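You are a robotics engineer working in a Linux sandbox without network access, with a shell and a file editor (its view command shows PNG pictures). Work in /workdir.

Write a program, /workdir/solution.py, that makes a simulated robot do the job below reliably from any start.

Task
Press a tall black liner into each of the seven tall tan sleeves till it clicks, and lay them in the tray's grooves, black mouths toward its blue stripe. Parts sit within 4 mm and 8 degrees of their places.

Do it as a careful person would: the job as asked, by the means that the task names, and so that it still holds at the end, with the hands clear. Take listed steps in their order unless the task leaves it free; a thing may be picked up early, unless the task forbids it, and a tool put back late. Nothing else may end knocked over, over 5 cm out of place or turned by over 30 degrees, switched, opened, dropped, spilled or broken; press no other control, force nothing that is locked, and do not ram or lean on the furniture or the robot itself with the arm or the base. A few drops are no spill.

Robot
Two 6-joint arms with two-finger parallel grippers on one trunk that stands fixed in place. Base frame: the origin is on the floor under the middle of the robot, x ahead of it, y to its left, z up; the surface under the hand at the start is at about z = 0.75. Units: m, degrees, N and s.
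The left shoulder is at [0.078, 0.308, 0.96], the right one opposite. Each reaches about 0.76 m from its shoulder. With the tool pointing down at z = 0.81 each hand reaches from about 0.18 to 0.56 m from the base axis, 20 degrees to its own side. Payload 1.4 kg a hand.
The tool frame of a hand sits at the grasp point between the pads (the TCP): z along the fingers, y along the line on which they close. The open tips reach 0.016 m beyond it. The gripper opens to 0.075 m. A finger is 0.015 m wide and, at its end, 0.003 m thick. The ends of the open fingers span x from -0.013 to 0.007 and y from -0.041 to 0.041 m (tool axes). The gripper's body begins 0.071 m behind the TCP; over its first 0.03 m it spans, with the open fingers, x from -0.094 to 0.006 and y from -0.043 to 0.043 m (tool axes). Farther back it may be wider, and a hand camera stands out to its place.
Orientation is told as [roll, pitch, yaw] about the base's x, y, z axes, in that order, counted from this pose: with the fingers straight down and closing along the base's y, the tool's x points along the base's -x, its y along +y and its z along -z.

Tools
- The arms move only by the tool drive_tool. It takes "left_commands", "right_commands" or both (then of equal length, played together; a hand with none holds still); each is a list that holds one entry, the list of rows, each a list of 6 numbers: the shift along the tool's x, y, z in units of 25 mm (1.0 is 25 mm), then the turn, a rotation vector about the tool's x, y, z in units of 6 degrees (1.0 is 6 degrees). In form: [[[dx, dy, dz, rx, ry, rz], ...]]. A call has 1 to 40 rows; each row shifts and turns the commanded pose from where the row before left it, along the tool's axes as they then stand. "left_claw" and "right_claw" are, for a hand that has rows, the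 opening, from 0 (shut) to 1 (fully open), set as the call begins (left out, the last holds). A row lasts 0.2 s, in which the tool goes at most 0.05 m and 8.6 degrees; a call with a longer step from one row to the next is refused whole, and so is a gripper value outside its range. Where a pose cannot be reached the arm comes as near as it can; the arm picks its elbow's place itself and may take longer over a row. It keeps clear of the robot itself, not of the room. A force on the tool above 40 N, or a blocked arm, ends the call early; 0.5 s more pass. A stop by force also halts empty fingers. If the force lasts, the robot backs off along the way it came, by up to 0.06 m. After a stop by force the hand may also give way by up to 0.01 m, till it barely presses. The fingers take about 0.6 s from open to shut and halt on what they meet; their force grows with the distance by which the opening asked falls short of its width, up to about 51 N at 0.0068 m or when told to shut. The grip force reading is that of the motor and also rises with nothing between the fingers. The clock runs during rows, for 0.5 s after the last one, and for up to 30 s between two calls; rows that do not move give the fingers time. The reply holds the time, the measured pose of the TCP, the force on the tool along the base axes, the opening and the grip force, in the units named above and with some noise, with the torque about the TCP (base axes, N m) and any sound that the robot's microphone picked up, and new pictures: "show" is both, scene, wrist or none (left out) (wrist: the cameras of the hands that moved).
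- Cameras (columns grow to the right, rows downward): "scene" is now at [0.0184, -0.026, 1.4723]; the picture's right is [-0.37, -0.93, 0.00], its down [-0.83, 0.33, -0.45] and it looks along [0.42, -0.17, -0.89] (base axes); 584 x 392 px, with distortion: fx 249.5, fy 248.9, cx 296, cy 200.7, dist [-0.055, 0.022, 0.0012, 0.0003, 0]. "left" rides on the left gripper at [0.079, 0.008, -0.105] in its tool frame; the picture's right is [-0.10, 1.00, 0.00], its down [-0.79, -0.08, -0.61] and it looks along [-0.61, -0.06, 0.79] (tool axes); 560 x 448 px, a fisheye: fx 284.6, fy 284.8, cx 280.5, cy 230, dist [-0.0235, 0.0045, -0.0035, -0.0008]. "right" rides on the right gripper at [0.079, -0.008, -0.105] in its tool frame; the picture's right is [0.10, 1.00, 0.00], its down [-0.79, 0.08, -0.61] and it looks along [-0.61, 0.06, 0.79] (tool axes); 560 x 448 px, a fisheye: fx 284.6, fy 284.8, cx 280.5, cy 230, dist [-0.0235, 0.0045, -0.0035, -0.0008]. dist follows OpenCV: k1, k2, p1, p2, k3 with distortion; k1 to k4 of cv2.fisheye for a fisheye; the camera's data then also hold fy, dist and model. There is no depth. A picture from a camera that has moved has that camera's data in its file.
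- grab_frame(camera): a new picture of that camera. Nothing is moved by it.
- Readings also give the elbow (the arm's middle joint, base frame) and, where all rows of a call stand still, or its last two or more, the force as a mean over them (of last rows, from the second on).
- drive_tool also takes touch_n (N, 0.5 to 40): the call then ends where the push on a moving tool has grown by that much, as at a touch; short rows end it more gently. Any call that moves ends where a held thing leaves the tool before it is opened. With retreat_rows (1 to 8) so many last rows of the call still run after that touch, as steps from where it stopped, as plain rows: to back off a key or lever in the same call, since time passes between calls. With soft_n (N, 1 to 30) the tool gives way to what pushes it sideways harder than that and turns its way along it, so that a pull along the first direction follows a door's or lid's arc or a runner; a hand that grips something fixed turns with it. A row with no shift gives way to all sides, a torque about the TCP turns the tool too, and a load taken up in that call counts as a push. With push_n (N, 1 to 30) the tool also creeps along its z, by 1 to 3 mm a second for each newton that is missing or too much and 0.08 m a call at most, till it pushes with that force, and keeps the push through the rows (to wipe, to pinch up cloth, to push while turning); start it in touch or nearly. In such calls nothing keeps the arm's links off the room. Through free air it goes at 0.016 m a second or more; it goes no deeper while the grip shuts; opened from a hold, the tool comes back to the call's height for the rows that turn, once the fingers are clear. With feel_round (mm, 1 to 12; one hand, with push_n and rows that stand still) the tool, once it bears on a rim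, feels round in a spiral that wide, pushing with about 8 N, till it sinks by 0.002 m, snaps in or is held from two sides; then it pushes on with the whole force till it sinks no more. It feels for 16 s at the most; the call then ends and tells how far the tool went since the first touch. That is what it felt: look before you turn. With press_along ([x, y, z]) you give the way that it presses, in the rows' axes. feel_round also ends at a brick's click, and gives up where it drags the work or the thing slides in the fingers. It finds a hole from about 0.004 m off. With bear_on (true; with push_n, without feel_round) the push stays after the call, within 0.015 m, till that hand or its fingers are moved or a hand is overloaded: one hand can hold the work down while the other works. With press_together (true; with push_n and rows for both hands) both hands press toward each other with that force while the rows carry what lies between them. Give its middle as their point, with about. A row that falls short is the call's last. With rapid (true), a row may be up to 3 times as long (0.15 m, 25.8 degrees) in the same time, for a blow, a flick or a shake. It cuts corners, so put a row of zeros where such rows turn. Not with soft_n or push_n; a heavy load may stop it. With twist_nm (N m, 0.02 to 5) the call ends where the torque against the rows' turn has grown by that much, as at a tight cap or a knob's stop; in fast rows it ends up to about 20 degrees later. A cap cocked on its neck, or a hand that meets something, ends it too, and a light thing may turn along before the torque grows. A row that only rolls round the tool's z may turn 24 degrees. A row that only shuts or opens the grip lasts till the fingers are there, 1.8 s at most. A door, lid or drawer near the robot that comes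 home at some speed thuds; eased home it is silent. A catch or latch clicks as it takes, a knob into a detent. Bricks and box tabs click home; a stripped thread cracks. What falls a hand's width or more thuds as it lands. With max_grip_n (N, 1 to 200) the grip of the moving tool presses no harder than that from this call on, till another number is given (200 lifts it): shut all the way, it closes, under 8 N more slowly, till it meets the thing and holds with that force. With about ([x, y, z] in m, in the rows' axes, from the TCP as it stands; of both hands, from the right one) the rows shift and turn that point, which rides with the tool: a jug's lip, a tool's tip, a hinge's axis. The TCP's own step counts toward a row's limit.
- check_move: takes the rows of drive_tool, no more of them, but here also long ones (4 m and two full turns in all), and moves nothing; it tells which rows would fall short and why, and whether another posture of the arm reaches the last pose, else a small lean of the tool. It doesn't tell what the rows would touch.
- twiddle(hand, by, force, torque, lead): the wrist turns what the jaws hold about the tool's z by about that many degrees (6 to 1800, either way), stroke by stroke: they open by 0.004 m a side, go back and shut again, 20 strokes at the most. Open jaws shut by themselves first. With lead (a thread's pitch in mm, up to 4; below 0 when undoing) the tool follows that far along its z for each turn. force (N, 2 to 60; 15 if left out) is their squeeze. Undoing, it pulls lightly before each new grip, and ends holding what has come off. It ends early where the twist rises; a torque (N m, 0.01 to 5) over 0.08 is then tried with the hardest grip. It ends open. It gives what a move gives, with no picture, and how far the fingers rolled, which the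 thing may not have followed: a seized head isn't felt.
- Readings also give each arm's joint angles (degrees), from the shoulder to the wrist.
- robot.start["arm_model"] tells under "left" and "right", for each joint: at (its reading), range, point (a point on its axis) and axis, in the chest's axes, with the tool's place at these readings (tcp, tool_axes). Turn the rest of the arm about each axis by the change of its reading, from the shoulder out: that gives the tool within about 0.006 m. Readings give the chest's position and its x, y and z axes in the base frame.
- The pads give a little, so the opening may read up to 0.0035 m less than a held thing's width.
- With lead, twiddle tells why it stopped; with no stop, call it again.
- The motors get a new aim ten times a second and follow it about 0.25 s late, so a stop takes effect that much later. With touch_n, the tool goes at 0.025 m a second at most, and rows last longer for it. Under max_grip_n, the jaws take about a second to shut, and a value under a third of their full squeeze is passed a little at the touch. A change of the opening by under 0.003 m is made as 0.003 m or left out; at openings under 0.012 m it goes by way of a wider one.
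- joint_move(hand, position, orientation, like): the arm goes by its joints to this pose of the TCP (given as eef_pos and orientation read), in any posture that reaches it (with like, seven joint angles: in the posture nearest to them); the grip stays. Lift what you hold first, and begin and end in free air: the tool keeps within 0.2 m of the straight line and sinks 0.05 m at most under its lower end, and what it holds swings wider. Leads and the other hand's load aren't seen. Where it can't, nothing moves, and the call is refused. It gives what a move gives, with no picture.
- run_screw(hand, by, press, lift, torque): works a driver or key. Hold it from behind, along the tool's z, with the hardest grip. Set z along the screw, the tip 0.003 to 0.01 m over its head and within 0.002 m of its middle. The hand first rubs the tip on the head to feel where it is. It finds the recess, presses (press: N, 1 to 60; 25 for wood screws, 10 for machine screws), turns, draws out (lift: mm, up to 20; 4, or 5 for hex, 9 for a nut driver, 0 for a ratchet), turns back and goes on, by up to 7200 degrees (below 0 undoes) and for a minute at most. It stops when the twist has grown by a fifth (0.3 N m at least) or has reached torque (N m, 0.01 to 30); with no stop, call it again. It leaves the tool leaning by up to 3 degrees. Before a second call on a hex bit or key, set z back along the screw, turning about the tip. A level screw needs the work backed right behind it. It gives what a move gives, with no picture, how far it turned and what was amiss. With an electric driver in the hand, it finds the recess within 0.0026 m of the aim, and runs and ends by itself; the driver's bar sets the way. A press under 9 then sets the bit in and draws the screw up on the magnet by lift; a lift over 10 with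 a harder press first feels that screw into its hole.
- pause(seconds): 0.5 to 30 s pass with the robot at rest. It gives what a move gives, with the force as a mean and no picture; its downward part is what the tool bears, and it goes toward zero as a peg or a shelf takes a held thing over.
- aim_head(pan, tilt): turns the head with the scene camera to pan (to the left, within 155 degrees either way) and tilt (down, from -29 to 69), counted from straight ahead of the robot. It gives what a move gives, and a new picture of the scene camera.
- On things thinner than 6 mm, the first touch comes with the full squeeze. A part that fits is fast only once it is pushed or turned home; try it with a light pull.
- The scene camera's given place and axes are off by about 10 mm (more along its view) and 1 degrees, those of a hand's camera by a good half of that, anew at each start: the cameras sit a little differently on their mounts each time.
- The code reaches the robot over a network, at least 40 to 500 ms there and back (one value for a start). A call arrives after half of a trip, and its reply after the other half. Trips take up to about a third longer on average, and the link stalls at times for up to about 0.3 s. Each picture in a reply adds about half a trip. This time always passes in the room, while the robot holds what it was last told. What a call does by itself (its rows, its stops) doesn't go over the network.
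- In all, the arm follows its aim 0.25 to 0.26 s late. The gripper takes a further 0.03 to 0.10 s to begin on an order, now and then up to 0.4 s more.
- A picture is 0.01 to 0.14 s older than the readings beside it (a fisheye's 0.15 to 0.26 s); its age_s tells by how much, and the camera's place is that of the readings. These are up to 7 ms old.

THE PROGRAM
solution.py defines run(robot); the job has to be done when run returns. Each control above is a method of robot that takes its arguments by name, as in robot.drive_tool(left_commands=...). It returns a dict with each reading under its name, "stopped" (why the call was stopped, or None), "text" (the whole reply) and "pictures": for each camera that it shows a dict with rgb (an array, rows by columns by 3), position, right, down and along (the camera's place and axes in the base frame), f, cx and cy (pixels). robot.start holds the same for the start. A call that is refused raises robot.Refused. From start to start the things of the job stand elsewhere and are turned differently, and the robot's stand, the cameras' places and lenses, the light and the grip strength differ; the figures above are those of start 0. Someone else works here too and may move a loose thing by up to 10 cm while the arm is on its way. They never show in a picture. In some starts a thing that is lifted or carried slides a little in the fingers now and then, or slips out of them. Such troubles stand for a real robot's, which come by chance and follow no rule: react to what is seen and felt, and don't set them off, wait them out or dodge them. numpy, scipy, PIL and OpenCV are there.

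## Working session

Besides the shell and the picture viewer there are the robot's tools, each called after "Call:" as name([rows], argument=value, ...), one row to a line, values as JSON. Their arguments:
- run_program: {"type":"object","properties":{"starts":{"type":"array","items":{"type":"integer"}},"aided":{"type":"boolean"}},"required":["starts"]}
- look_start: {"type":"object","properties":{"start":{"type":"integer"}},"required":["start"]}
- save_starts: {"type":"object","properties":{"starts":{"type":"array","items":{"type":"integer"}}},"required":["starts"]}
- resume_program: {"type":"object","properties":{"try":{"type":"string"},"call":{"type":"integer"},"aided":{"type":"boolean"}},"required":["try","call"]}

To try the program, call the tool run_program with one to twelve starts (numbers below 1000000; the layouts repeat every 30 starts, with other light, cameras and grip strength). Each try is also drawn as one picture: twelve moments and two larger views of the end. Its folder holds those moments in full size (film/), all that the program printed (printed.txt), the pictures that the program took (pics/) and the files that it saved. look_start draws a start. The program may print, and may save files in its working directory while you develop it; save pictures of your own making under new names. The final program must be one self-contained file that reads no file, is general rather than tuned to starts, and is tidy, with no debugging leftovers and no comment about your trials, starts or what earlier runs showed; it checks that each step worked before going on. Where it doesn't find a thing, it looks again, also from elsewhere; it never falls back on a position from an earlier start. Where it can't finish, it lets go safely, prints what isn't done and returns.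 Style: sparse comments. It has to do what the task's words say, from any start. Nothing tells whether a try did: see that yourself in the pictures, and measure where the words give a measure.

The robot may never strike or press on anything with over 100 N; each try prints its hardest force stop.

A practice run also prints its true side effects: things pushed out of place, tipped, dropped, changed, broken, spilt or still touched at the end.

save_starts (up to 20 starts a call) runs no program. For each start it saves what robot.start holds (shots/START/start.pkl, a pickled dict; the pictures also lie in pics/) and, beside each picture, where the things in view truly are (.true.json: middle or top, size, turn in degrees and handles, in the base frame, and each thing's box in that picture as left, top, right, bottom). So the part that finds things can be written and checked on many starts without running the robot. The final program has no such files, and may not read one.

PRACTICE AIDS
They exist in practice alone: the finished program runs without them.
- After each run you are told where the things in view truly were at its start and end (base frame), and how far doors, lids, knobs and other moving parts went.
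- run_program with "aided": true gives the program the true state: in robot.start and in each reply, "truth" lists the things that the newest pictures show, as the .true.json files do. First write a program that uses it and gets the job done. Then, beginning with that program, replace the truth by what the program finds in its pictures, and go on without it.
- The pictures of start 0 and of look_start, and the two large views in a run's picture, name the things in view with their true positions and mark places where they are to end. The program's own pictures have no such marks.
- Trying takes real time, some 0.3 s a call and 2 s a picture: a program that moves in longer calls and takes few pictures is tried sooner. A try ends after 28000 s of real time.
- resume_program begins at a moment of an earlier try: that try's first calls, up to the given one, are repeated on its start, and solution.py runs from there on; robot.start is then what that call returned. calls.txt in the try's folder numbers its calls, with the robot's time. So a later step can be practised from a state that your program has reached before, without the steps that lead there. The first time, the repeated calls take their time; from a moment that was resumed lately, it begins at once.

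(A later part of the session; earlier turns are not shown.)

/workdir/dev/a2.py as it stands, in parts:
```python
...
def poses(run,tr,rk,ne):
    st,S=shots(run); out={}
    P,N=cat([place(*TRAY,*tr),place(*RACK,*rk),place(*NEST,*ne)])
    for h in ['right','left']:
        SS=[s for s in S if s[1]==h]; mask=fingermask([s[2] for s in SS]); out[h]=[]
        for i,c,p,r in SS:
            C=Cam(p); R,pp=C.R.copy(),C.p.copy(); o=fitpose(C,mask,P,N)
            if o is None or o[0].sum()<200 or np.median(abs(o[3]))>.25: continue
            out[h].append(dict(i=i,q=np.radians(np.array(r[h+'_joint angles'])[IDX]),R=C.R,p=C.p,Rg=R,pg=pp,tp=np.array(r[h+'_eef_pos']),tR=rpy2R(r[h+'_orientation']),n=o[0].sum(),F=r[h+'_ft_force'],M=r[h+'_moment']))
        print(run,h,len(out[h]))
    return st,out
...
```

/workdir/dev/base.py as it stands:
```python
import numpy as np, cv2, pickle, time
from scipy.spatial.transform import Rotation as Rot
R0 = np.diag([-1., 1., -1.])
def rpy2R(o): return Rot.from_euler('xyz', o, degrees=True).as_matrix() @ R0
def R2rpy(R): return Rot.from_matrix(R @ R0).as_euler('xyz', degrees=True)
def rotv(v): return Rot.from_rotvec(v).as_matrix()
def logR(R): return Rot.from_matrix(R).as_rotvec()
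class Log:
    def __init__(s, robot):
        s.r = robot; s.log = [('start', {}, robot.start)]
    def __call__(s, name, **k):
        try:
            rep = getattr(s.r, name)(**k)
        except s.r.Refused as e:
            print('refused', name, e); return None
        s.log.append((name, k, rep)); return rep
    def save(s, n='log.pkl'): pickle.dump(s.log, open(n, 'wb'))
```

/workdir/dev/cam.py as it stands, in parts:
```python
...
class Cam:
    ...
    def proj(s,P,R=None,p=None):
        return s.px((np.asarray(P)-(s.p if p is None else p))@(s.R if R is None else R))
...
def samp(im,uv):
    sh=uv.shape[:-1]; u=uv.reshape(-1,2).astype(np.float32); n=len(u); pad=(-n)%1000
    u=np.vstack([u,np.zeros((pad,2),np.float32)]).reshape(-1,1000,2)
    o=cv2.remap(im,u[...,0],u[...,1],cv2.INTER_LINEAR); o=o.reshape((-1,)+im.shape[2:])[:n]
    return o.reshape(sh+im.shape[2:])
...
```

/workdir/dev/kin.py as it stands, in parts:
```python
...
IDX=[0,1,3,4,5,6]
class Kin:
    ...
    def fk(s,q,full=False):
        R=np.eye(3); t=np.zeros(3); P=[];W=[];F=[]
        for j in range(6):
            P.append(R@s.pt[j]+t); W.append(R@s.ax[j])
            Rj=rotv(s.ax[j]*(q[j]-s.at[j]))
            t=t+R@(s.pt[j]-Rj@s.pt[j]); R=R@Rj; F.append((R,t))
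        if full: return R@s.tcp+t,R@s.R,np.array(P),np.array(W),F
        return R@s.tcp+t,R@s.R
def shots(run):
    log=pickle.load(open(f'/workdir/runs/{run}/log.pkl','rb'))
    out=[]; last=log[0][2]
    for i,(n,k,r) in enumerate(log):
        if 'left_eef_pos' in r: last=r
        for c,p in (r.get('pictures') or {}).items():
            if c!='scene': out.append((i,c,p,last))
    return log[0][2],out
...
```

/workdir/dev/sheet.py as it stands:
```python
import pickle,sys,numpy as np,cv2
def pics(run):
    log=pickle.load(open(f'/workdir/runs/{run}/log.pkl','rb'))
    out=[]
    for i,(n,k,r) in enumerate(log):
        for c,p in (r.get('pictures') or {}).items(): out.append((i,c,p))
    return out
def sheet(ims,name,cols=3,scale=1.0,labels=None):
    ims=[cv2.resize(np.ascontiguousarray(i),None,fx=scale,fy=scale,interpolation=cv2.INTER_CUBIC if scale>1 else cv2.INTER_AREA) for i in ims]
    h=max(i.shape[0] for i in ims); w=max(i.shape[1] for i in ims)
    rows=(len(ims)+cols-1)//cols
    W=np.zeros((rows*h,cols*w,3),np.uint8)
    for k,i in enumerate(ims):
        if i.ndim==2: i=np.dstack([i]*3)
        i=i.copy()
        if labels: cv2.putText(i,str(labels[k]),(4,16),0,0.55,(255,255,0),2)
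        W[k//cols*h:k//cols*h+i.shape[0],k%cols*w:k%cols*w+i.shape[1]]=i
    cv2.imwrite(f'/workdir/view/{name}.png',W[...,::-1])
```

```bash
cd /workdir/dev && cat > e3.py <<'E'
def run(robot):
    L = Log(robot)
    def go(h, p, R):
        r = L('joint_move', hand=h, position=list(map(float,p)), orientation=list(map(float,R2rpy(R))))
        if r is None: return False
        L('pause', seconds=0.5); return True
    def ori(yaw, tilt, spin=0): return rotv([0,0,np.radians(yaw)]) @ rotv([0,-np.radians(tilt),0]) @ R0 @ rotv([0,0,np.radians(spin)])
    def claw(o): L('drive_tool', right_commands=[[[0]*6]*4], right_claw=o)
    def look(c, yaw, tilt, dist):
        R = ori(yaw, tilt); v = R @ [-.17,0,.985]
        return go('left', np.array(c) - v*dist - R @ [.079,0,-.105], R)
    for o in (1, .27):
        claw(o)
        go('right', (.40,-.13,.95), ori(25,0))
        for c,d,t in (((.42,-.12,1.03),.32,75),((.41,-.125,.98),.26,70)):
            if not look(c, -60, t, d): continue
            for sp in range(-112, 113, 28):
                R = ori(25,0,sp)
                if go('right', np.array([.43,-.12,.95]) + R @ [.044,0,0], R): L('grab_frame', camera='left')
    look((.42,-.12,1.0), -60, 55, .36)
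    for o in (1, 0):
      claw(o)
      for yaw,t in ((100,70),(60,60),(25,60),(-30,50)):
        for sp in (-90,0,90):
            R = ori(yaw,t,sp)
            if go('right', np.array([.42,-.12,1.0]) + R @ [.044,0,.07], R): L('grab_frame', camera='left')
    L.save()
E
cat base.py e3.py > ../solution.py
```

```text
(no output)
```

Call:
run_program(starts=[0])

```text
start 0: the program ran to its end; ended at 188 s after 182 calls; force stops 0; side effects: none; picture: runs/006_start0/film.png
truly, at the start (base frame, m): striped grooved tray middle [0.238, -0.129, 0.756], turned -91.0 degrees; tall tan sleeve middle [0.503, 0.184, 0.783], turned -89.0 degrees; tall tan sleeve middle [0.507, 0.13, 0.783], turned -89.0 degrees; tall tan sleeve middle [0.503, 0.076, 0.783], turned -89.0 degrees; tall tan sleeve middle [0.507, 0.022, 0.783], turned -89.0 degrees; tall tan sleeve middle [0.429, 0.022, 0.783], turned -89.0 degrees; tall tan sleeve middle [0.431, 0.165, 0.766], turned -80.0 degrees; tall tan sleeve middle [0.432, 0.101, 0.766], turned -95.0 degrees; tall black liner middle [0.491, -0.065, 0.76], turned -79.0 degrees; tall black liner middle [0.34, -0.117, 0.761], turned -140.0 degrees; tall black liner middle [0.523, -0.35, 0.76], turned -53.0 degrees; tall black liner middle [0.59, -0.346, 0.761], turned -127.0 degrees; tall black liner middle [0.333, -0.219, 0.761], turned -95.0 degrees; tall black liner middle [0.522, -0.139, 0.761], turned -167.0 degrees; tall black liner middle [0.395, -0.449, 0.761], turned -4.0 degrees; liner rack middle [0.44, -0.275, 0.758], turned -90.0 degrees
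truly, at the end (base frame, m): striped grooved tray middle [0.238, -0.129, 0.756], turned -91.0 degrees; tall tan sleeve middle [0.503, 0.184, 0.783], turned -89.0 degrees; tall tan sleeve middle [0.507, 0.13, 0.783], turned -89.0 degrees; tall tan sleeve middle [0.503, 0.076, 0.783], turned -89.0 degrees; tall tan sleeve middle [0.507, 0.022, 0.783], turned -89.0 degrees; tall tan sleeve middle [0.429, 0.022, 0.783], turned -89.0 degrees; tall tan sleeve middle [0.431, 0.165, 0.766], turned -80.0 degrees; tall tan sleeve middle [0.432, 0.101, 0.766], turned -95.0 degrees; tall black liner middle [0.491, -0.065, 0.76], turned -79.0 degrees; tall black liner middle [0.34, -0.117, 0.761], turned -140.0 degrees; tall black liner middle [0.523, -0.35, 0.76], turned -53.0 degrees; tall black liner middle [0.59, -0.346, 0.761], turned -127.0 degrees; tall black liner middle [0.333, -0.219, 0.761], turned -95.0 degrees; tall black liner middle [0.522, -0.139, 0.761], turned -167.0 degrees; tall black liner middle [0.395, -0.449, 0.761], turned -4.0 degrees; liner rack middle [0.44, -0.275, 0.758], turned -90.0 degrees
refused joint_move it found no way there; nothing moved
refused joint_move it found no way there; nothing moved
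refused joint_move it found no way there; nothing moved
refused joint_move it found no way there; nothing moved
refused joint_move it found no way there; nothing moved
refused joint_move it found no way there; nothing moved
refused joint_move it found no way there; nothing moved
refused joint_move it found no way there; nothing moved
```

```bash
cd /workdir/dev; python3 -c "
from sheet import *
P=pics('006_start0')[3:]
print(len(P))
sel=P[0:9:2]+P[9:18:2]+P[27:36:2]+P[36::3]
sheet([(255*(p['rgb'][:330,80:480]/255.)**.7).astype(np.uint8) for i,c,p in sel[:20]],'a',cols=5,scale=.9,labels=[i for i,c,p in sel])
"
```

```text
52
```

View /workdir/view/a.png

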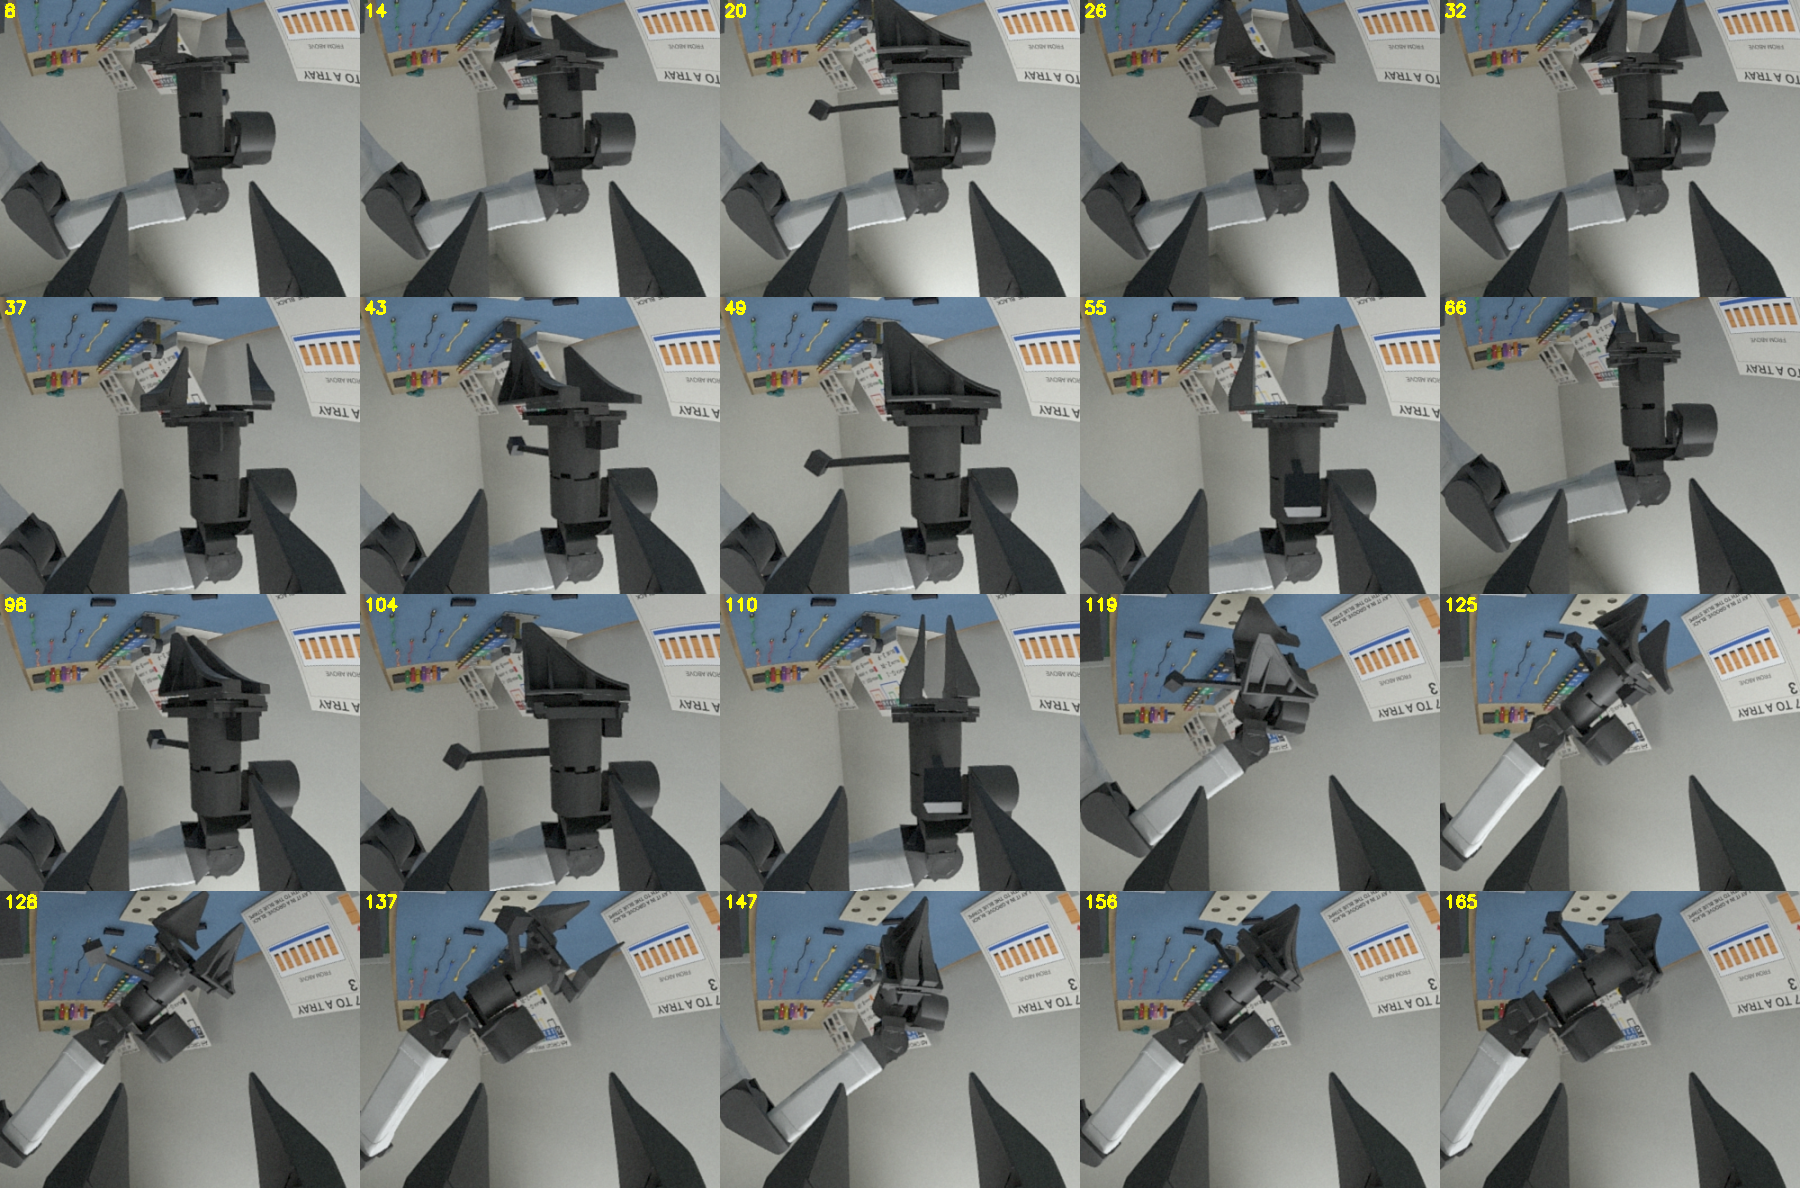

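```bash
cd /workdir/dev && cat > a6.py <<'E'
from cam import *
from sheet import sheet
np.set_printoptions(suppress=True,precision=2,linewidth=200)
D=pickle.load(open('/tmp/poses.pkl','rb'))
CAL={}
def tool(K,x,q):
    p,R=K.fk(q+x[6:12]); Rb=rotv(x[12:15]); return Rb@(p-K.pt[0])+K.pt[0]+x[15:18],Rb@R
for run,(st,o) in D.items():
  for h in o:
    K=Kin(st,h); d=o[h]; Rc=d[0]['tR'].T@d[0]['Rg']; pc=np.array([.0795,.0075 if h=='left' else -.0078,-.105])
    def res(x):
        E=[]
        for s in d:
            p,R=tool(K,x,s['q']); Rm=R@Rc@rotv(x[3:6]); pm=p+R@(pc+x[:3])
            v=s['R'].T@(np.array([.35,-.15,.76])-s['p'])
            E.append(np.r_[(pm+Rm@v-s['p']-s['R']@v)*1e3,np.degrees(logR(Rm@s['R'].T))*3])
        return np.r_[np.ravel(E),x[:3]/.006,x[3:6]/.01,x[6:12]/.05,x[12:15]/.02,x[15:]/.015]
    r=least_squares(res,np.zeros(18),loss='soft_l1'); x=r.x; e=r.fun[:-18].reshape(-1,6)/[1,1,1,3,3,3]
    print(run,h,np.sqrt((e**2).mean(0)),x[:3]*1e3,np.degrees(x[3:15]),x[15:]*1e3)
    CAL[run,h]=(K,x,Rc@rotv(x[3:6]),pc+x[:3])
pickle.dump(CAL,open('/tmp/cal.pkl','wb'))
st,S=shots('006_start0')
g=np.stack(np.meshgrid(np.arange(-.12,.11,.001),np.arange(-.085,.0851,.001),np.arange(-.15,.03,.001),indexing='ij'),-1).astype(np.float32)
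out=[]
for lo,hi in ((.07,.08),(.015,.025)):
    cnt=np.zeros(g.shape[:3],np.uint8)
    for i,c,p,r in S[2:]:
        if not lo<r['right_opening']<hi: continue
        q=lambda h:np.radians(np.array(r[h+'_joint angles'])[IDX])
        K,x,Rc,pc=CAL['005_start0','left']; pl,Rl=tool(K,x,q('left')); C=Cam(p); C.R=Rl@Rc; C.p=pl+Rl@pc
        K,x,_,_=CAL['005_start0','right']; pr,Rr=tool(K,x,q('right'))
        im=cv2.GaussianBlur(C.rgb.max(2),(0,0),.7); m=((im>95)|((C.rgb[...,2].astype(int)-C.rgb[...,0]>35))).astype(np.uint8)
        idx=np.nonzero(cnt<3); cnt[idx]+=samp(m*255,C.proj(g[idx]@Rr.T+pr))>128
    V=cnt<3
    for ax in (1,0):
        im=(255-V.any(ax).T*200).astype(np.uint8); im=cv2.resize(im,None,fx=3.5,fy=3.5,interpolation=cv2.INTER_NEAREST); im=np.dstack([im]*3)
        o0=120 if ax==1 else 85
        for k in range(-120,120,10):
            cv2.line(im,(int((k+o0+.5)*3.5),0),(int((k+o0+.5)*3.5),2000),(255,0,0) if k==0 else (150,150,255),1)
        for k in range(-150,30,10): cv2.line(im,(0,int((k+150.5)*3.5)),(2000,int((k+150.5)*3.5)),(255,0,0) if k==0 else (150,150,255),1)
        out.append(im)
sheet(out,'a',cols=2)
E
python3 a6.py
```

```text
005_start0 right [0.97 0.78 0.63 0.19 0.27 0.13] [  3.47  -3.51 -13.71] [-0.61  0.03  0.04 -0.12  0.72  1.16 -0.12 -0.79 -1.1   0.09 -1.37 -0.02] [ 5.43 -0.86 -3.49]
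005_start0 left [0.94 1.15 0.65 0.15 0.21 0.13] [ 7.69 -2.81 -7.26] [-0.21 -0.02 -0.08 -0.58  1.06 -0.1  -3.72 -0.6   5.16  0.47 -1.11  0.09] [-17.1    0.55   0.67]
005_start30 right [0.9  0.78 0.56 0.15 0.25 0.14] [ 2.28  1.49 -8.66] [-0.34  0.25  0.1  -0.12  0.7   0.99  0.02 -0.84 -0.82  0.05 -1.29 -0.02] [ 5.32 -1.16 -3.45]
005_start30 left [1.   1.09 0.57 0.15 0.21 0.13] [-5.15  2.86 -2.95] [-0.03  0.11 -0.12 -0.55  0.89 -0.   -3.74 -0.61  5.7   0.57 -1.04  0.09] [-16.66   0.74   1.02]
```

View /workdir/view/a.png

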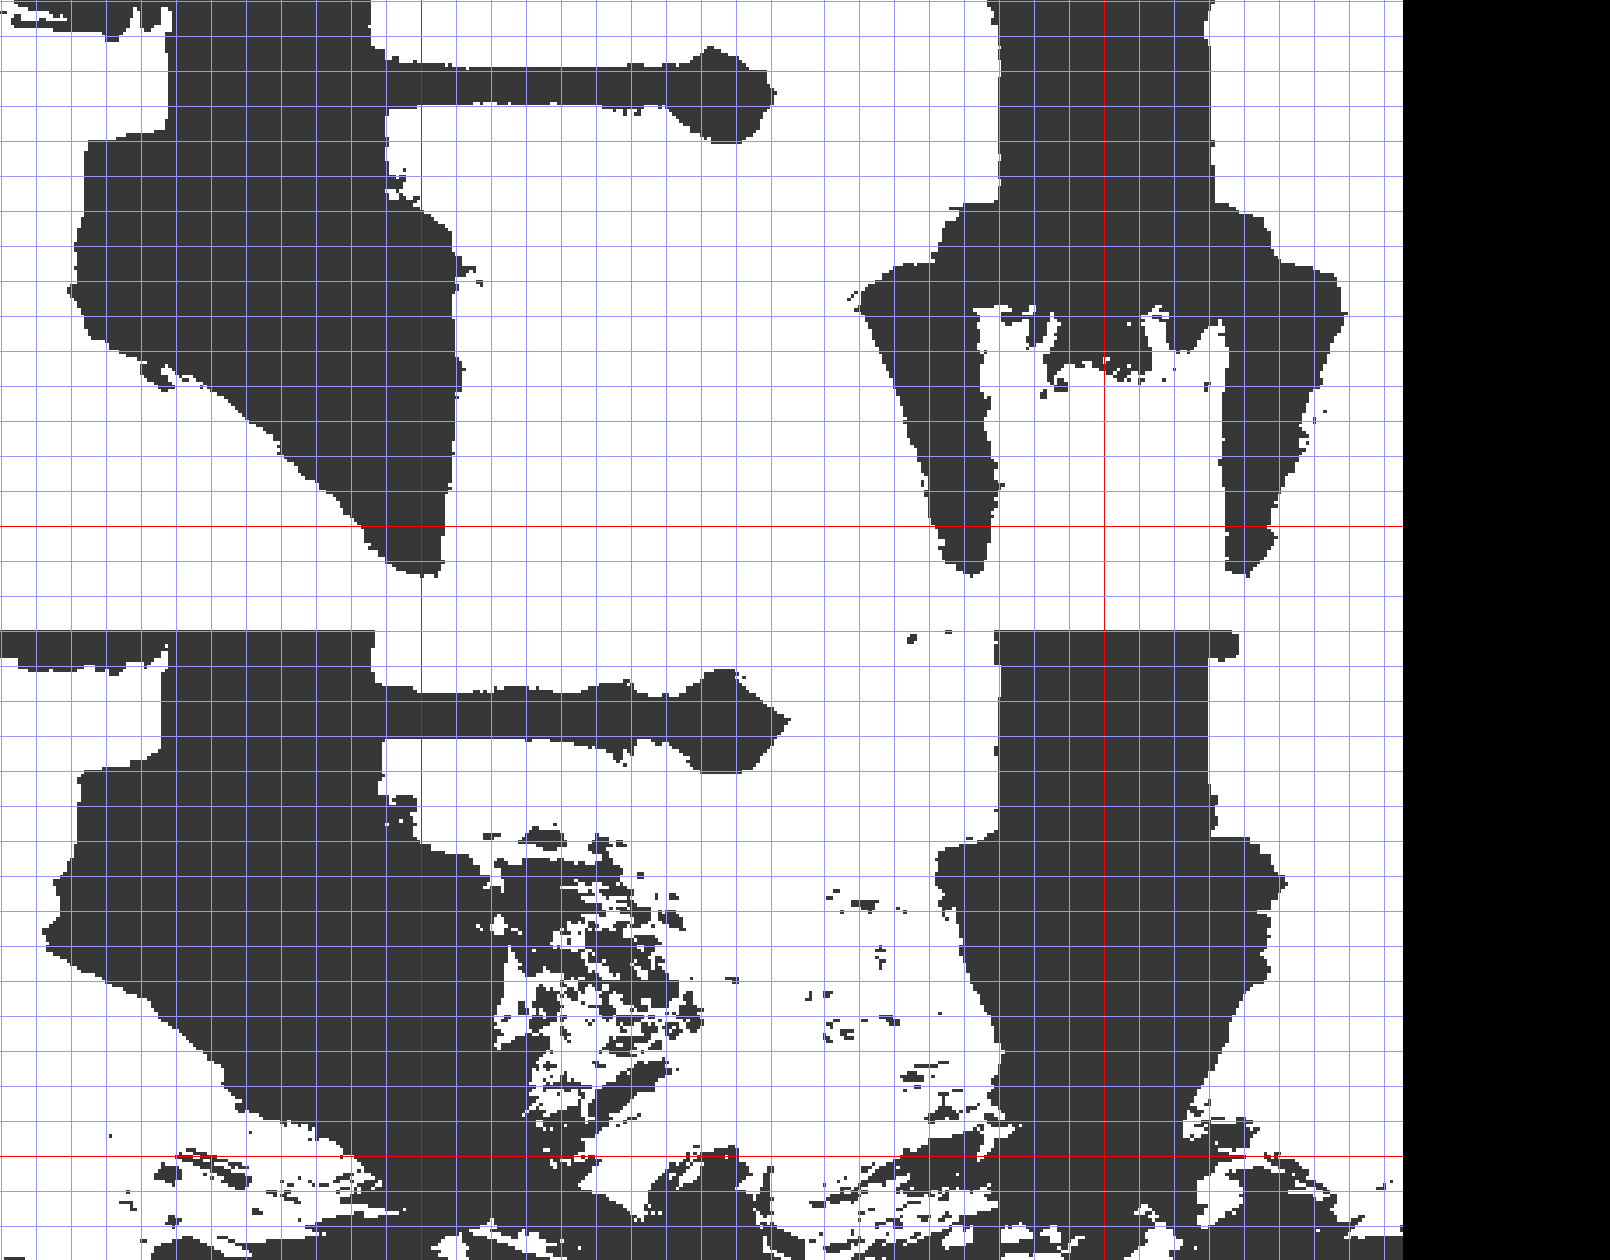

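```bash
cd /workdir/dev && cat > a7.py <<'E'
from cam import *
from sheet import sheet
CAL=pickle.load(open('/tmp/cal.pkl','rb'))
def tool(K,x,q):
    p,R=K.fk(q+x[6:12]); Rb=rotv(x[12:15]); return Rb@(p-K.pt[0])+K.pt[0]+x[15:18],Rb@R
st,S=shots('006_start0'); out=[]
for i,c,p,r in S:
    if i not in (49,104,55,110): continue
    q=lambda h:np.radians(np.array(r[h+'_joint angles'])[IDX])
    K,x,Rc,pc=CAL['005_start0','left']; pl,Rl=tool(K,x,q('left')); C=Cam(p); C.R=Rl@Rc; C.p=pl+Rl@pc
    K,x,_,_=CAL['005_start0','right']; pr,Rr=tool(K,x,q('right'))
    v=Rr.T@(C.p-pr); print(i,v,r['right_opening'])
    A,Z=np.meshgrid(np.arange(-.11,.11,.00025),np.arange(-.14,.025,.00025))
    g=np.stack([A,0*A+np.sign(v[1])*r['right_opening']/2,Z],-1) if i in (49,104) else np.stack([0*A+.006,A,Z],-1)
    im=(255*(samp(C.rgb.astype(np.float32),C.proj(g@Rr.T+pr))/255)**.55).astype(np.uint8)
    for k in range(-110,110,10): cv2.line(im,(4*(k+110),0),(4*(k+110),2000),(255,0,0) if k==0 else (150,150,255),1)
    for k in range(-140,30,10): cv2.line(im,(0,4*(k+140)),(2000,4*(k+140)),(255,0,0) if k==0 else (150,150,255),1)
    out.append(im)
sheet(out,'a',cols=2)
E
python3 a7.py
```

```text
49 [ 0.01085642  0.27129295 -0.07594764] 0.075
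55 [ 0.23235304 -0.0276998  -0.07338237] 0.075
104 [ 0.00983591  0.26912216 -0.07833783] 0.0207
110 [ 0.22966847 -0.02729823 -0.0767433 ] 0.0207
```

View /workdir/view/a.png

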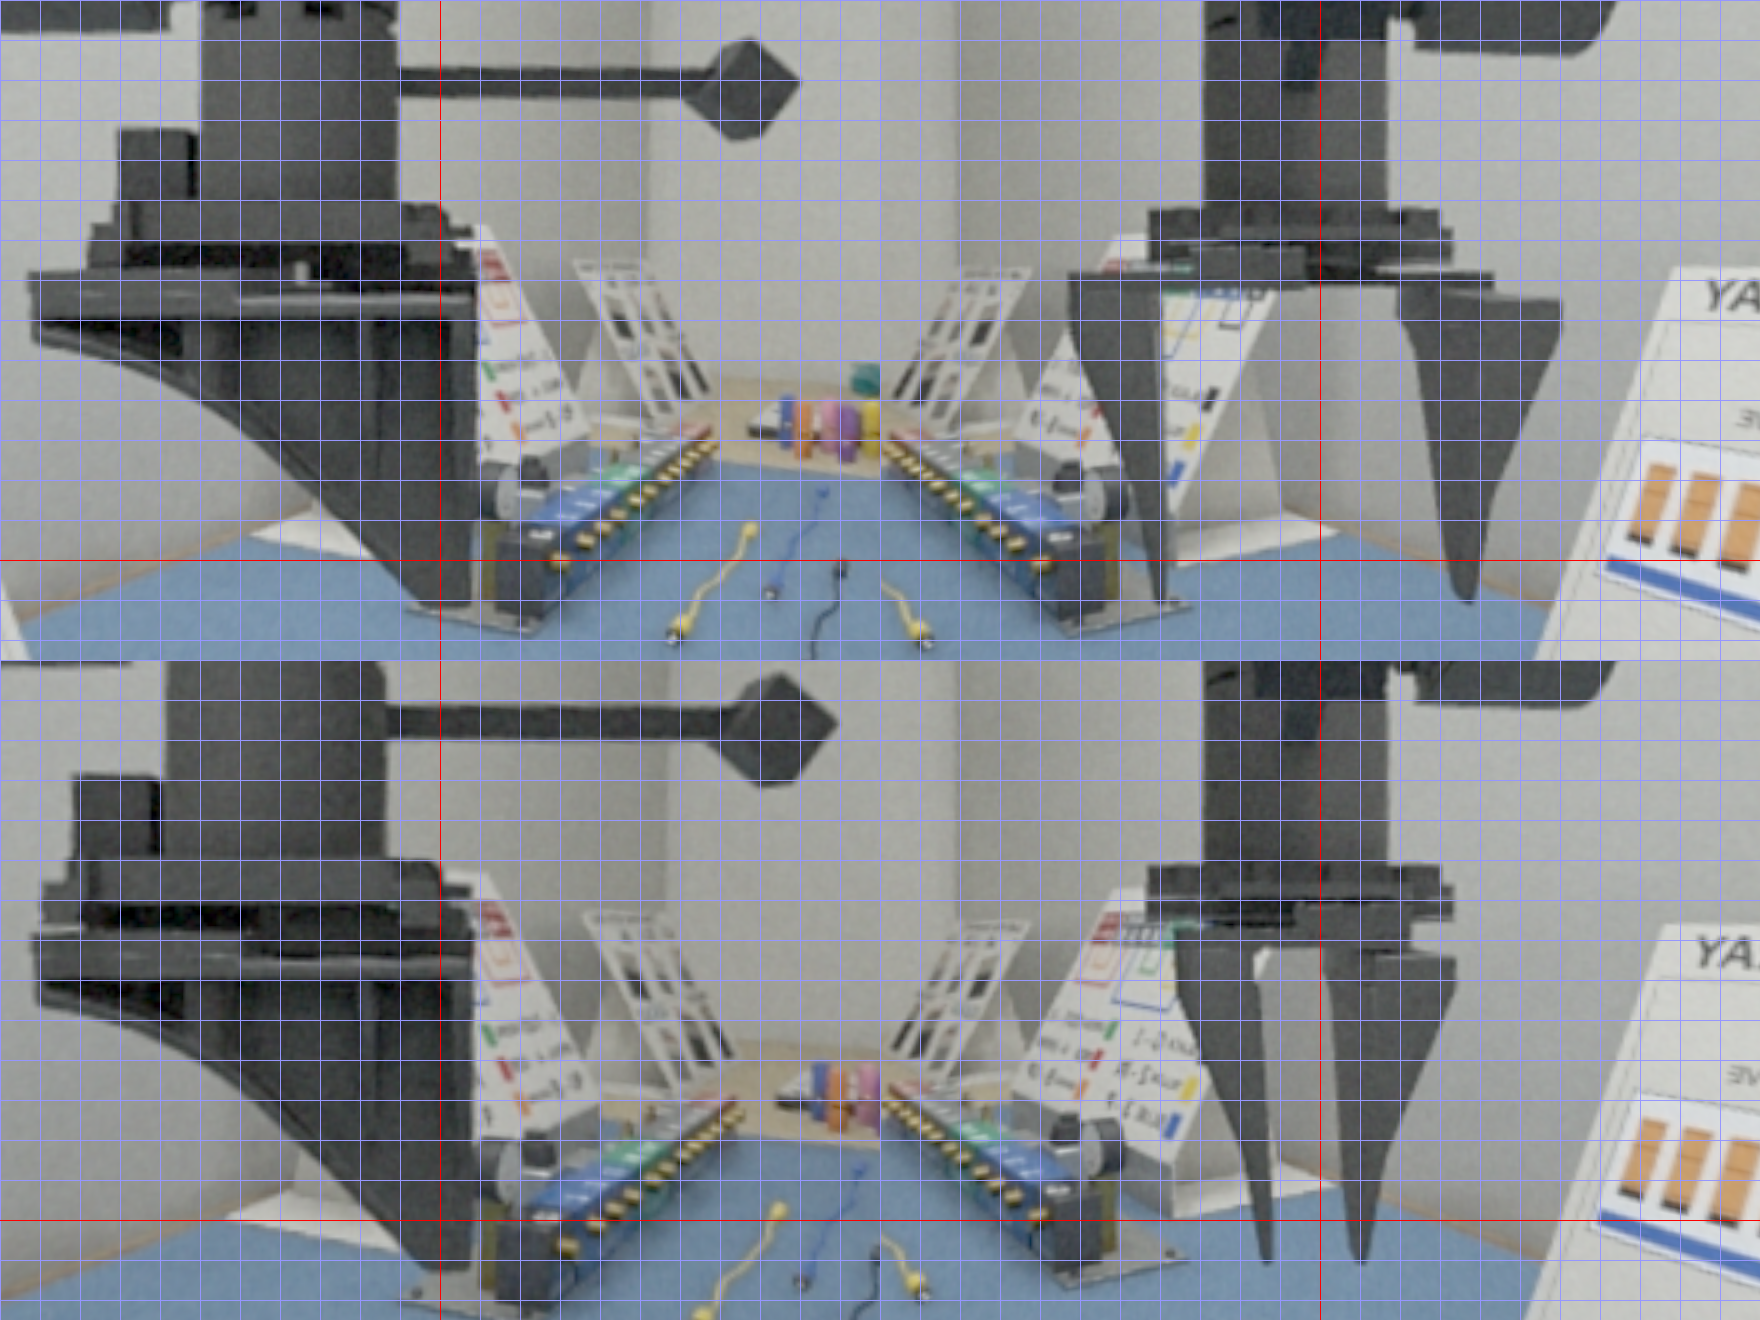

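```bash
mkdir -p /workdir/src && cd /workdir/src && cat > m0_geom.py <<'E'
"""Presses a liner into each of seven sleeves and lays the cases in the grooved tray.

The arms' readings are off by degrees, so both arms are first calibrated with their hand cameras
against the tray, the rack and the nest. Poses are 4x4 matrices in a frame whose table top is at TABLE.
"""
import cv2
import numpy as np
from scipy.spatial.transform import Rotation

TABLE = 0.75
EX, EY, UP = np.eye(3)
DEG = np.pi / 180


class Trouble(Exception):
    """A step did not work."""


# ---------------------------------------------------------------- geometry

def unit(v):
    v = np.asarray(v, float)
    return v / (np.linalg.norm(v, axis=-1, keepdims=True) + 1e-12)


def norm(v):
    return np.linalg.norm(v, axis=-1)


def dot(a, b):
    return np.sum(np.multiply(a, b), axis=-1)


def rot(v):
    v = np.asarray(v, float)
    return Rotation.from_rotvec(v.reshape(-1, 3)).as_matrix().reshape(v.shape[:-1] + (3, 3))


def rotvec(R):
    return Rotation.from_matrix(R.reshape(-1, 3, 3)).as_rotvec().reshape(R.shape[:-2] + (3,))


def about(axis, angle):
    return rot(np.asarray(angle, float)[..., None] * axis)


def pose(R=np.eye(3), p=np.zeros(3)):
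    R, p = np.asarray(R, float), np.asarray(p, float)
    T = np.zeros(np.broadcast_shapes(R.shape[:-2], p.shape[:-1]) + (4, 4))
    T[..., :3, :3], T[..., :3, 3], T[..., 3, 3] = R, p, 1
    return T


def inverse(T):
    R = np.swapaxes(T[..., :3, :3], -1, -2)
    return pose(R, -turned(R, T[..., :3, 3]))


def turned(R, v):
    return np.einsum('...ij,...j->...i', R[..., :3, :3], v)


def carried(T, points):
    return points @ np.swapaxes(T[..., :3, :3], -1, -2) + T[..., None, :3, 3]


def shifted(T, d):
    return pose(T[..., :3, :3], T[..., :3, 3] + d)


def twist(x):
    return pose(rot(x[..., 3:6]), x[..., :3])


def between(A, B, t):
    t = np.asarray(t, float)[..., None]
    return pose(A[:3, :3] @ rot(t * rotvec(A[:3, :3].T @ B[:3, :3])), A[:3, 3] + t * (B[:3, 3] - A[:3, 3]))


def heading(yaw):
    return np.stack([np.cos(yaw), np.sin(yaw), np.zeros_like(yaw)], -1)


def grid(*axes):
    return np.stack(np.meshgrid(*axes, indexing='ij'), -1).reshape(-1, len(axes))


# ---------------------------------------------------------------- arm kinematics

DOWNWARD = np.diag([-1.0, 1.0, -1.0])
FLANGE = np.array([[0.0, 0, 1], [0, 1, 0], [-1, 0, 0]])
HIP, UPPER_ARM, FOREARM, WRIST = 0.02, 0.264, np.array([0.245, 0, 0.06]), 0.0741
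WRIST_TO_TCP = np.array([0.044, 0, 0.1663])
LOWEST = np.array([-145, -88, -88, -88, -88, -118]) * DEG
HIGHEST = np.array([145, 118, 85, 88, 88, 118]) * DEG


def chain(q):
    """Elbow, wrist pitch joint, wrist frame and tool pose in the shoulder's frame."""
    swing = about(UP, q[..., 0])
    R1, R2, R3 = (swing @ about(EY, np.sum(q[..., 1:k], -1)) for k in (2, 3, 4))
    elbow = HIP * swing[..., 0] + UPPER_ARM * R1[..., 2]
    pitch = elbow + R2 @ FOREARM
    wrist = pose(R3, pitch + WRIST * R3[..., 0])
    R = R3 @ about(UP, q[..., 4]) @ about(EX, q[..., 5]) @ FLANGE
    return elbow, pitch, wrist, pose(R, wrist[..., :3, 3] + R @ WRIST_TO_TCP)


def forward(q):
    return chain(q)[3]


def backward(T):
    """Joint angles with the elbow up, and the reach that is left over."""
    w = T[..., :3, 3] - T[..., :3, :3] @ WRIST_TO_TCP
    swing = np.arctan2(w[..., 1], w[..., 0])
    M = about(UP, -swing) @ T[..., :3, :3] @ FLANGE.T
    pitch = np.arctan2(-M[..., 2, 0], M[..., 0, 0])
    pitch = np.where(pitch < -np.pi / 2, pitch + 2 * np.pi, pitch)
    r = np.hypot(w[..., 0], w[..., 1]) - HIP - WRIST * np.cos(pitch)
    z = w[..., 2] + WRIST * np.sin(pitch)
    span, fore = np.hypot(r, z), norm(FOREARM)
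    bend = np.arccos(np.clip((span ** 2 - UPPER_ARM ** 2 - fore ** 2) / (2 * UPPER_ARM * fore), -1, 1))
    shoulder = np.arctan2(r, z) - np.arctan2(fore * np.sin(bend), UPPER_ARM + fore * np.cos(bend))
    elbow = bend - np.arctan2(FOREARM[0], FOREARM[2])
    q = [swing, shoulder, elbow, pitch - shoulder - elbow,
         np.arcsin(np.clip(M[..., 1, 0], -1, 1)), np.arctan2(-M[..., 1, 2], M[..., 1, 1])]
    return np.stack(q, -1), UPPER_ARM + fore - span


def read_joints(reply, side):
    q = (np.delete(reply[side + '_joint angles'], 2) - np.array([0, 0, 90, 0, 90, 0])) * DEG
    return q * ([1, 1, 1, 1, -1, 1] if side == 'right' else [-1, 1, 1, 1, 1, -1])


def read_pose(reply, side):
    R = Rotation.from_euler('xyz', reply[side + '_orientation'], degrees=True).as_matrix()
    return pose(R @ DOWNWARD, reply[side + '_eef_pos'])
E
cd ../dev; cat > t1.py <<'E'
import sys,pickle; sys.path.insert(0,'../src')
from m0_geom import *
np.set_printoptions(suppress=True,precision=3,linewidth=200)
log=pickle.load(open('../runs/005_start30/log.pkl','rb'))
for h,y in (('right',-.3),('left',.3)):
    R=[r for n,k,r in log if n=='joint_move' and k['hand']==h]
    q=np.array([read_joints(r,h) for r in R]); T=np.array([read_pose(r,h) for r in R]); S=pose(p=[.06,y,.96])
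    E=inverse(T)@S@forward(q); print(E[:,:3,3].mean(0)*1e3,E[:,:3,3].std(0)*1e3,rotvec(E[:,:3,:3]).std(0)/DEG, (S@forward(q)-T)[:,:3,3].mean(0)*1e3)
    print(abs(backward(forward(q))[0]-q).max(), (q/DEG).min(0),(q/DEG).max(0))
    Tc=np.array([pose(Rotation.from_euler('xyz',k['orientation'],degrees=True).as_matrix()@DOWNWARD,k['position']) for n,k,r in log if n=='joint_move' and k['hand']==h])
    d=(q-backward(inverse(S)@Tc)[0])/DEG; print('trail',d.mean(0),d.std(0),(T-Tc)[:,:3,3].std(0)*1e3)
    P=[(r,log[i+1][2]) for i,(n,k,r) in enumerate(log[:-1]) if n=='joint_move' and k['hand']==h and log[i+1][0]=='pause']
    print('creep',np.array([np.subtract(a[h+'_eef_pos'],b[h+'_eef_pos']) for a,b in P]).std(0)*1e3)
E
python3 t1.py
```

```text
[-0.04  -0.031  0.066] [0.219 0.234 0.196] [0.053 0.052 0.048] [ 0.021 -0.029 -0.071]
1.4988010832439613e-15 [ -32.9  -30.5  -41.7   41.1  -33.1 -103.8] [ 65.6  45.4  47.5  87.5  39.1 113.7]
trail [ 0.034 -0.061  0.158 -0.167 -0.024  0.039] [0.233 0.552 0.627 0.531 0.318 0.332] [0.735 1.028 1.035]
creep [0.564 0.61  0.488]
[-0.078  0.028  0.071] [0.274 0.214 0.245] [0.054 0.058 0.059] [ 0.09  -0.027 -0.059]
2.7755575615628914e-15 [ -76.6  -27.2  -48.9   10.8  -45.  -113.6] [25.9 59.2 49.3 79.8 27.5 66.3]
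trail [-0.005  0.049 -0.035 -0.047  0.074  0.057] [0.222 0.432 0.507 0.358 0.362 0.573] [1.564 1.755 2.264]
creep [1.044 0.892 0.951]
```

```bash
cd /workdir/dev; cat > e4.py <<'E'
def run(robot):
    L = Log(robot)
    for h, p, park in (('right', (.26,-.13,.86), (.3,-.45,1.0)), ('left', (.27,-.05,.86), (.28,.43,1.0))):
        L('joint_move', hand=h, position=[p[0],p[1],.95], orientation=[0,0,0])
        for o in (1,.7,.4,.15,0):
            L('drive_tool', **{h+'_commands':[[[0]*6]*5], h+'_claw':o})
            for k in range(4):
                L('joint_move', hand=h, position=[p[0]-.075+.02*k,p[1]+.02*k,p[2]+.01*k], orientation=[0,3*k,10*k-15])
                L('drive_tool', **{h+'_commands':[[[0]*6]*3]}, show='wrist')
        L('joint_move', hand=h, position=list(park), orientation=[0,0,0])
    L.save()
E
sed -i 's/p\[0\]-.075+.02\*k/p[0]-.04+.02*k/' e4.py; cat base.py e4.py > ../solution.py
```

```text
(no output)
```

Call:
run_program(starts=[0], aided=true)

```text
start 0: the program ran to its end; ended at 131 s after 94 calls; force stops 0; side effects: none; picture: runs/007_start0/film.png
truly, at the start (base frame, m): striped grooved tray middle [0.238, -0.129, 0.756], turned -91.0 degrees; tall tan sleeve middle [0.503, 0.184, 0.783], turned -89.0 degrees; tall tan sleeve middle [0.507, 0.13, 0.783], turned -89.0 degrees; tall tan sleeve middle [0.503, 0.076, 0.783], turned -89.0 degrees; tall tan sleeve middle [0.507, 0.022, 0.783], turned -89.0 degrees; tall tan sleeve middle [0.429, 0.022, 0.783], turned -89.0 degrees; tall tan sleeve middle [0.431, 0.165, 0.766], turned -80.0 degrees; tall tan sleeve middle [0.432, 0.101, 0.766], turned -95.0 degrees; tall black liner middle [0.491, -0.065, 0.76], turned -79.0 degrees; tall black liner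 middle [0.34, -0.117, 0.761], turned -140.0 degrees; tall black liner middle [0.523, -0.35, 0.76], turned -53.0 degrees; tall black liner middle [0.59, -0.346, 0.761], turned -127.0 degrees; tall black liner middle [0.333, -0.219, 0.761], turned -95.0 degrees; tall black liner middle [0.522, -0.139, 0.761], turned -167.0 degrees; tall black liner middle [0.395, -0.449, 0.761], turned -4.0 degrees; liner rack middle [0.44, -0.275, 0.758], turned -90.0 degrees
truly, at the end (base frame, m): striped grooved tray middle [0.238, -0.129, 0.756], turned -91.0 degrees; tall tan sleeve middle [0.503, 0.184, 0.783], turned -89.0 degrees; tall tan sleeve middle [0.507, 0.13, 0.783], turned -89.0 degrees; tall tan sleeve middle [0.503, 0.076, 0.783], turned -89.0 degrees; tall tan sleeve middle [0.507, 0.022, 0.783], turned -89.0 degrees; tall tan sleeve middle [0.429, 0.022, 0.783], turned -89.0 degrees; tall tan sleeve middle [0.431, 0.165, 0.766], turned -80.0 degrees; tall tan sleeve middle [0.432, 0.101, 0.766], turned -95.0 degrees; tall black liner middle [0.491, -0.065, 0.76], turned -79.0 degrees; tall black liner middle [0.34, -0.117, 0.761], turned -140.0 degrees; tall black liner middle [0.523, -0.35, 0.76], turned -53.0 degrees; tall black liner middle [0.59, -0.346, 0.761], turned -127.0 degrees; tall black liner middle [0.333, -0.219, 0.761], turned -95.0 degrees; tall black liner middle [0.522, -0.139, 0.761], turned -167.0 degrees; tall black liner middle [0.395, -0.449, 0.761], turned -4.0 degrees; black hose plug middle [0.338, -0.524, 0.756], turned -178.0 degrees
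```

```bash
cd /workdir/dev; python3 -c "
from sheet import *
P=pics('007_start0')[3:]
out=[]
for h in ['right','left']:
    Q=[p['rgb'] for i,c,p in P if c==h]
    for k in (0,2,4):
        im=np.max(Q[4*k:4*k+4],0); out.append((255*(im/255.)**.5).astype(np.uint8))
sheet(out,'a',cols=3)
log=pickle.load(open('../runs/007_start0/log.pkl','rb'))
print([(k.get('right_claw',k.get('left_claw')),r['right_opening'],r['left_opening']) for n,k,r in log if 'right_claw' in k or 'left_claw' in k])
m=np.max([p['rgb'].max(2) for i,c,p in P],0); m=cv2.GaussianBlur(m,(0,0),1)>45
ys,xs=np.nonzero(m); r=np.hypot(xs-280.5,ys-230); print([r[(np.degrees(np.arctan2(ys-230,xs-280.5))//20)==k].max().round() for k in (-8,-7,-3,-2,1,2,6,7)])
"
```

```text
[(1, 0.075, 0.075), (0.7, 0.0529, 0.075), (0.4, 0.0299, 0.075), (0.15, 0.011, 0.075), (0, 0.0, 0.075), (1, 0.0, 0.075), (0.7, 0.0, 0.0529), (0.4, 0.0, 0.0299), (0.15, 0.0, 0.011), (0, 0.0, 0.0)]
[np.float64(310.0), np.float64(310.0), np.float64(310.0), np.float64(310.0), np.float64(311.0), np.float64(311.0), np.float64(311.0), np.float64(311.0)]
```

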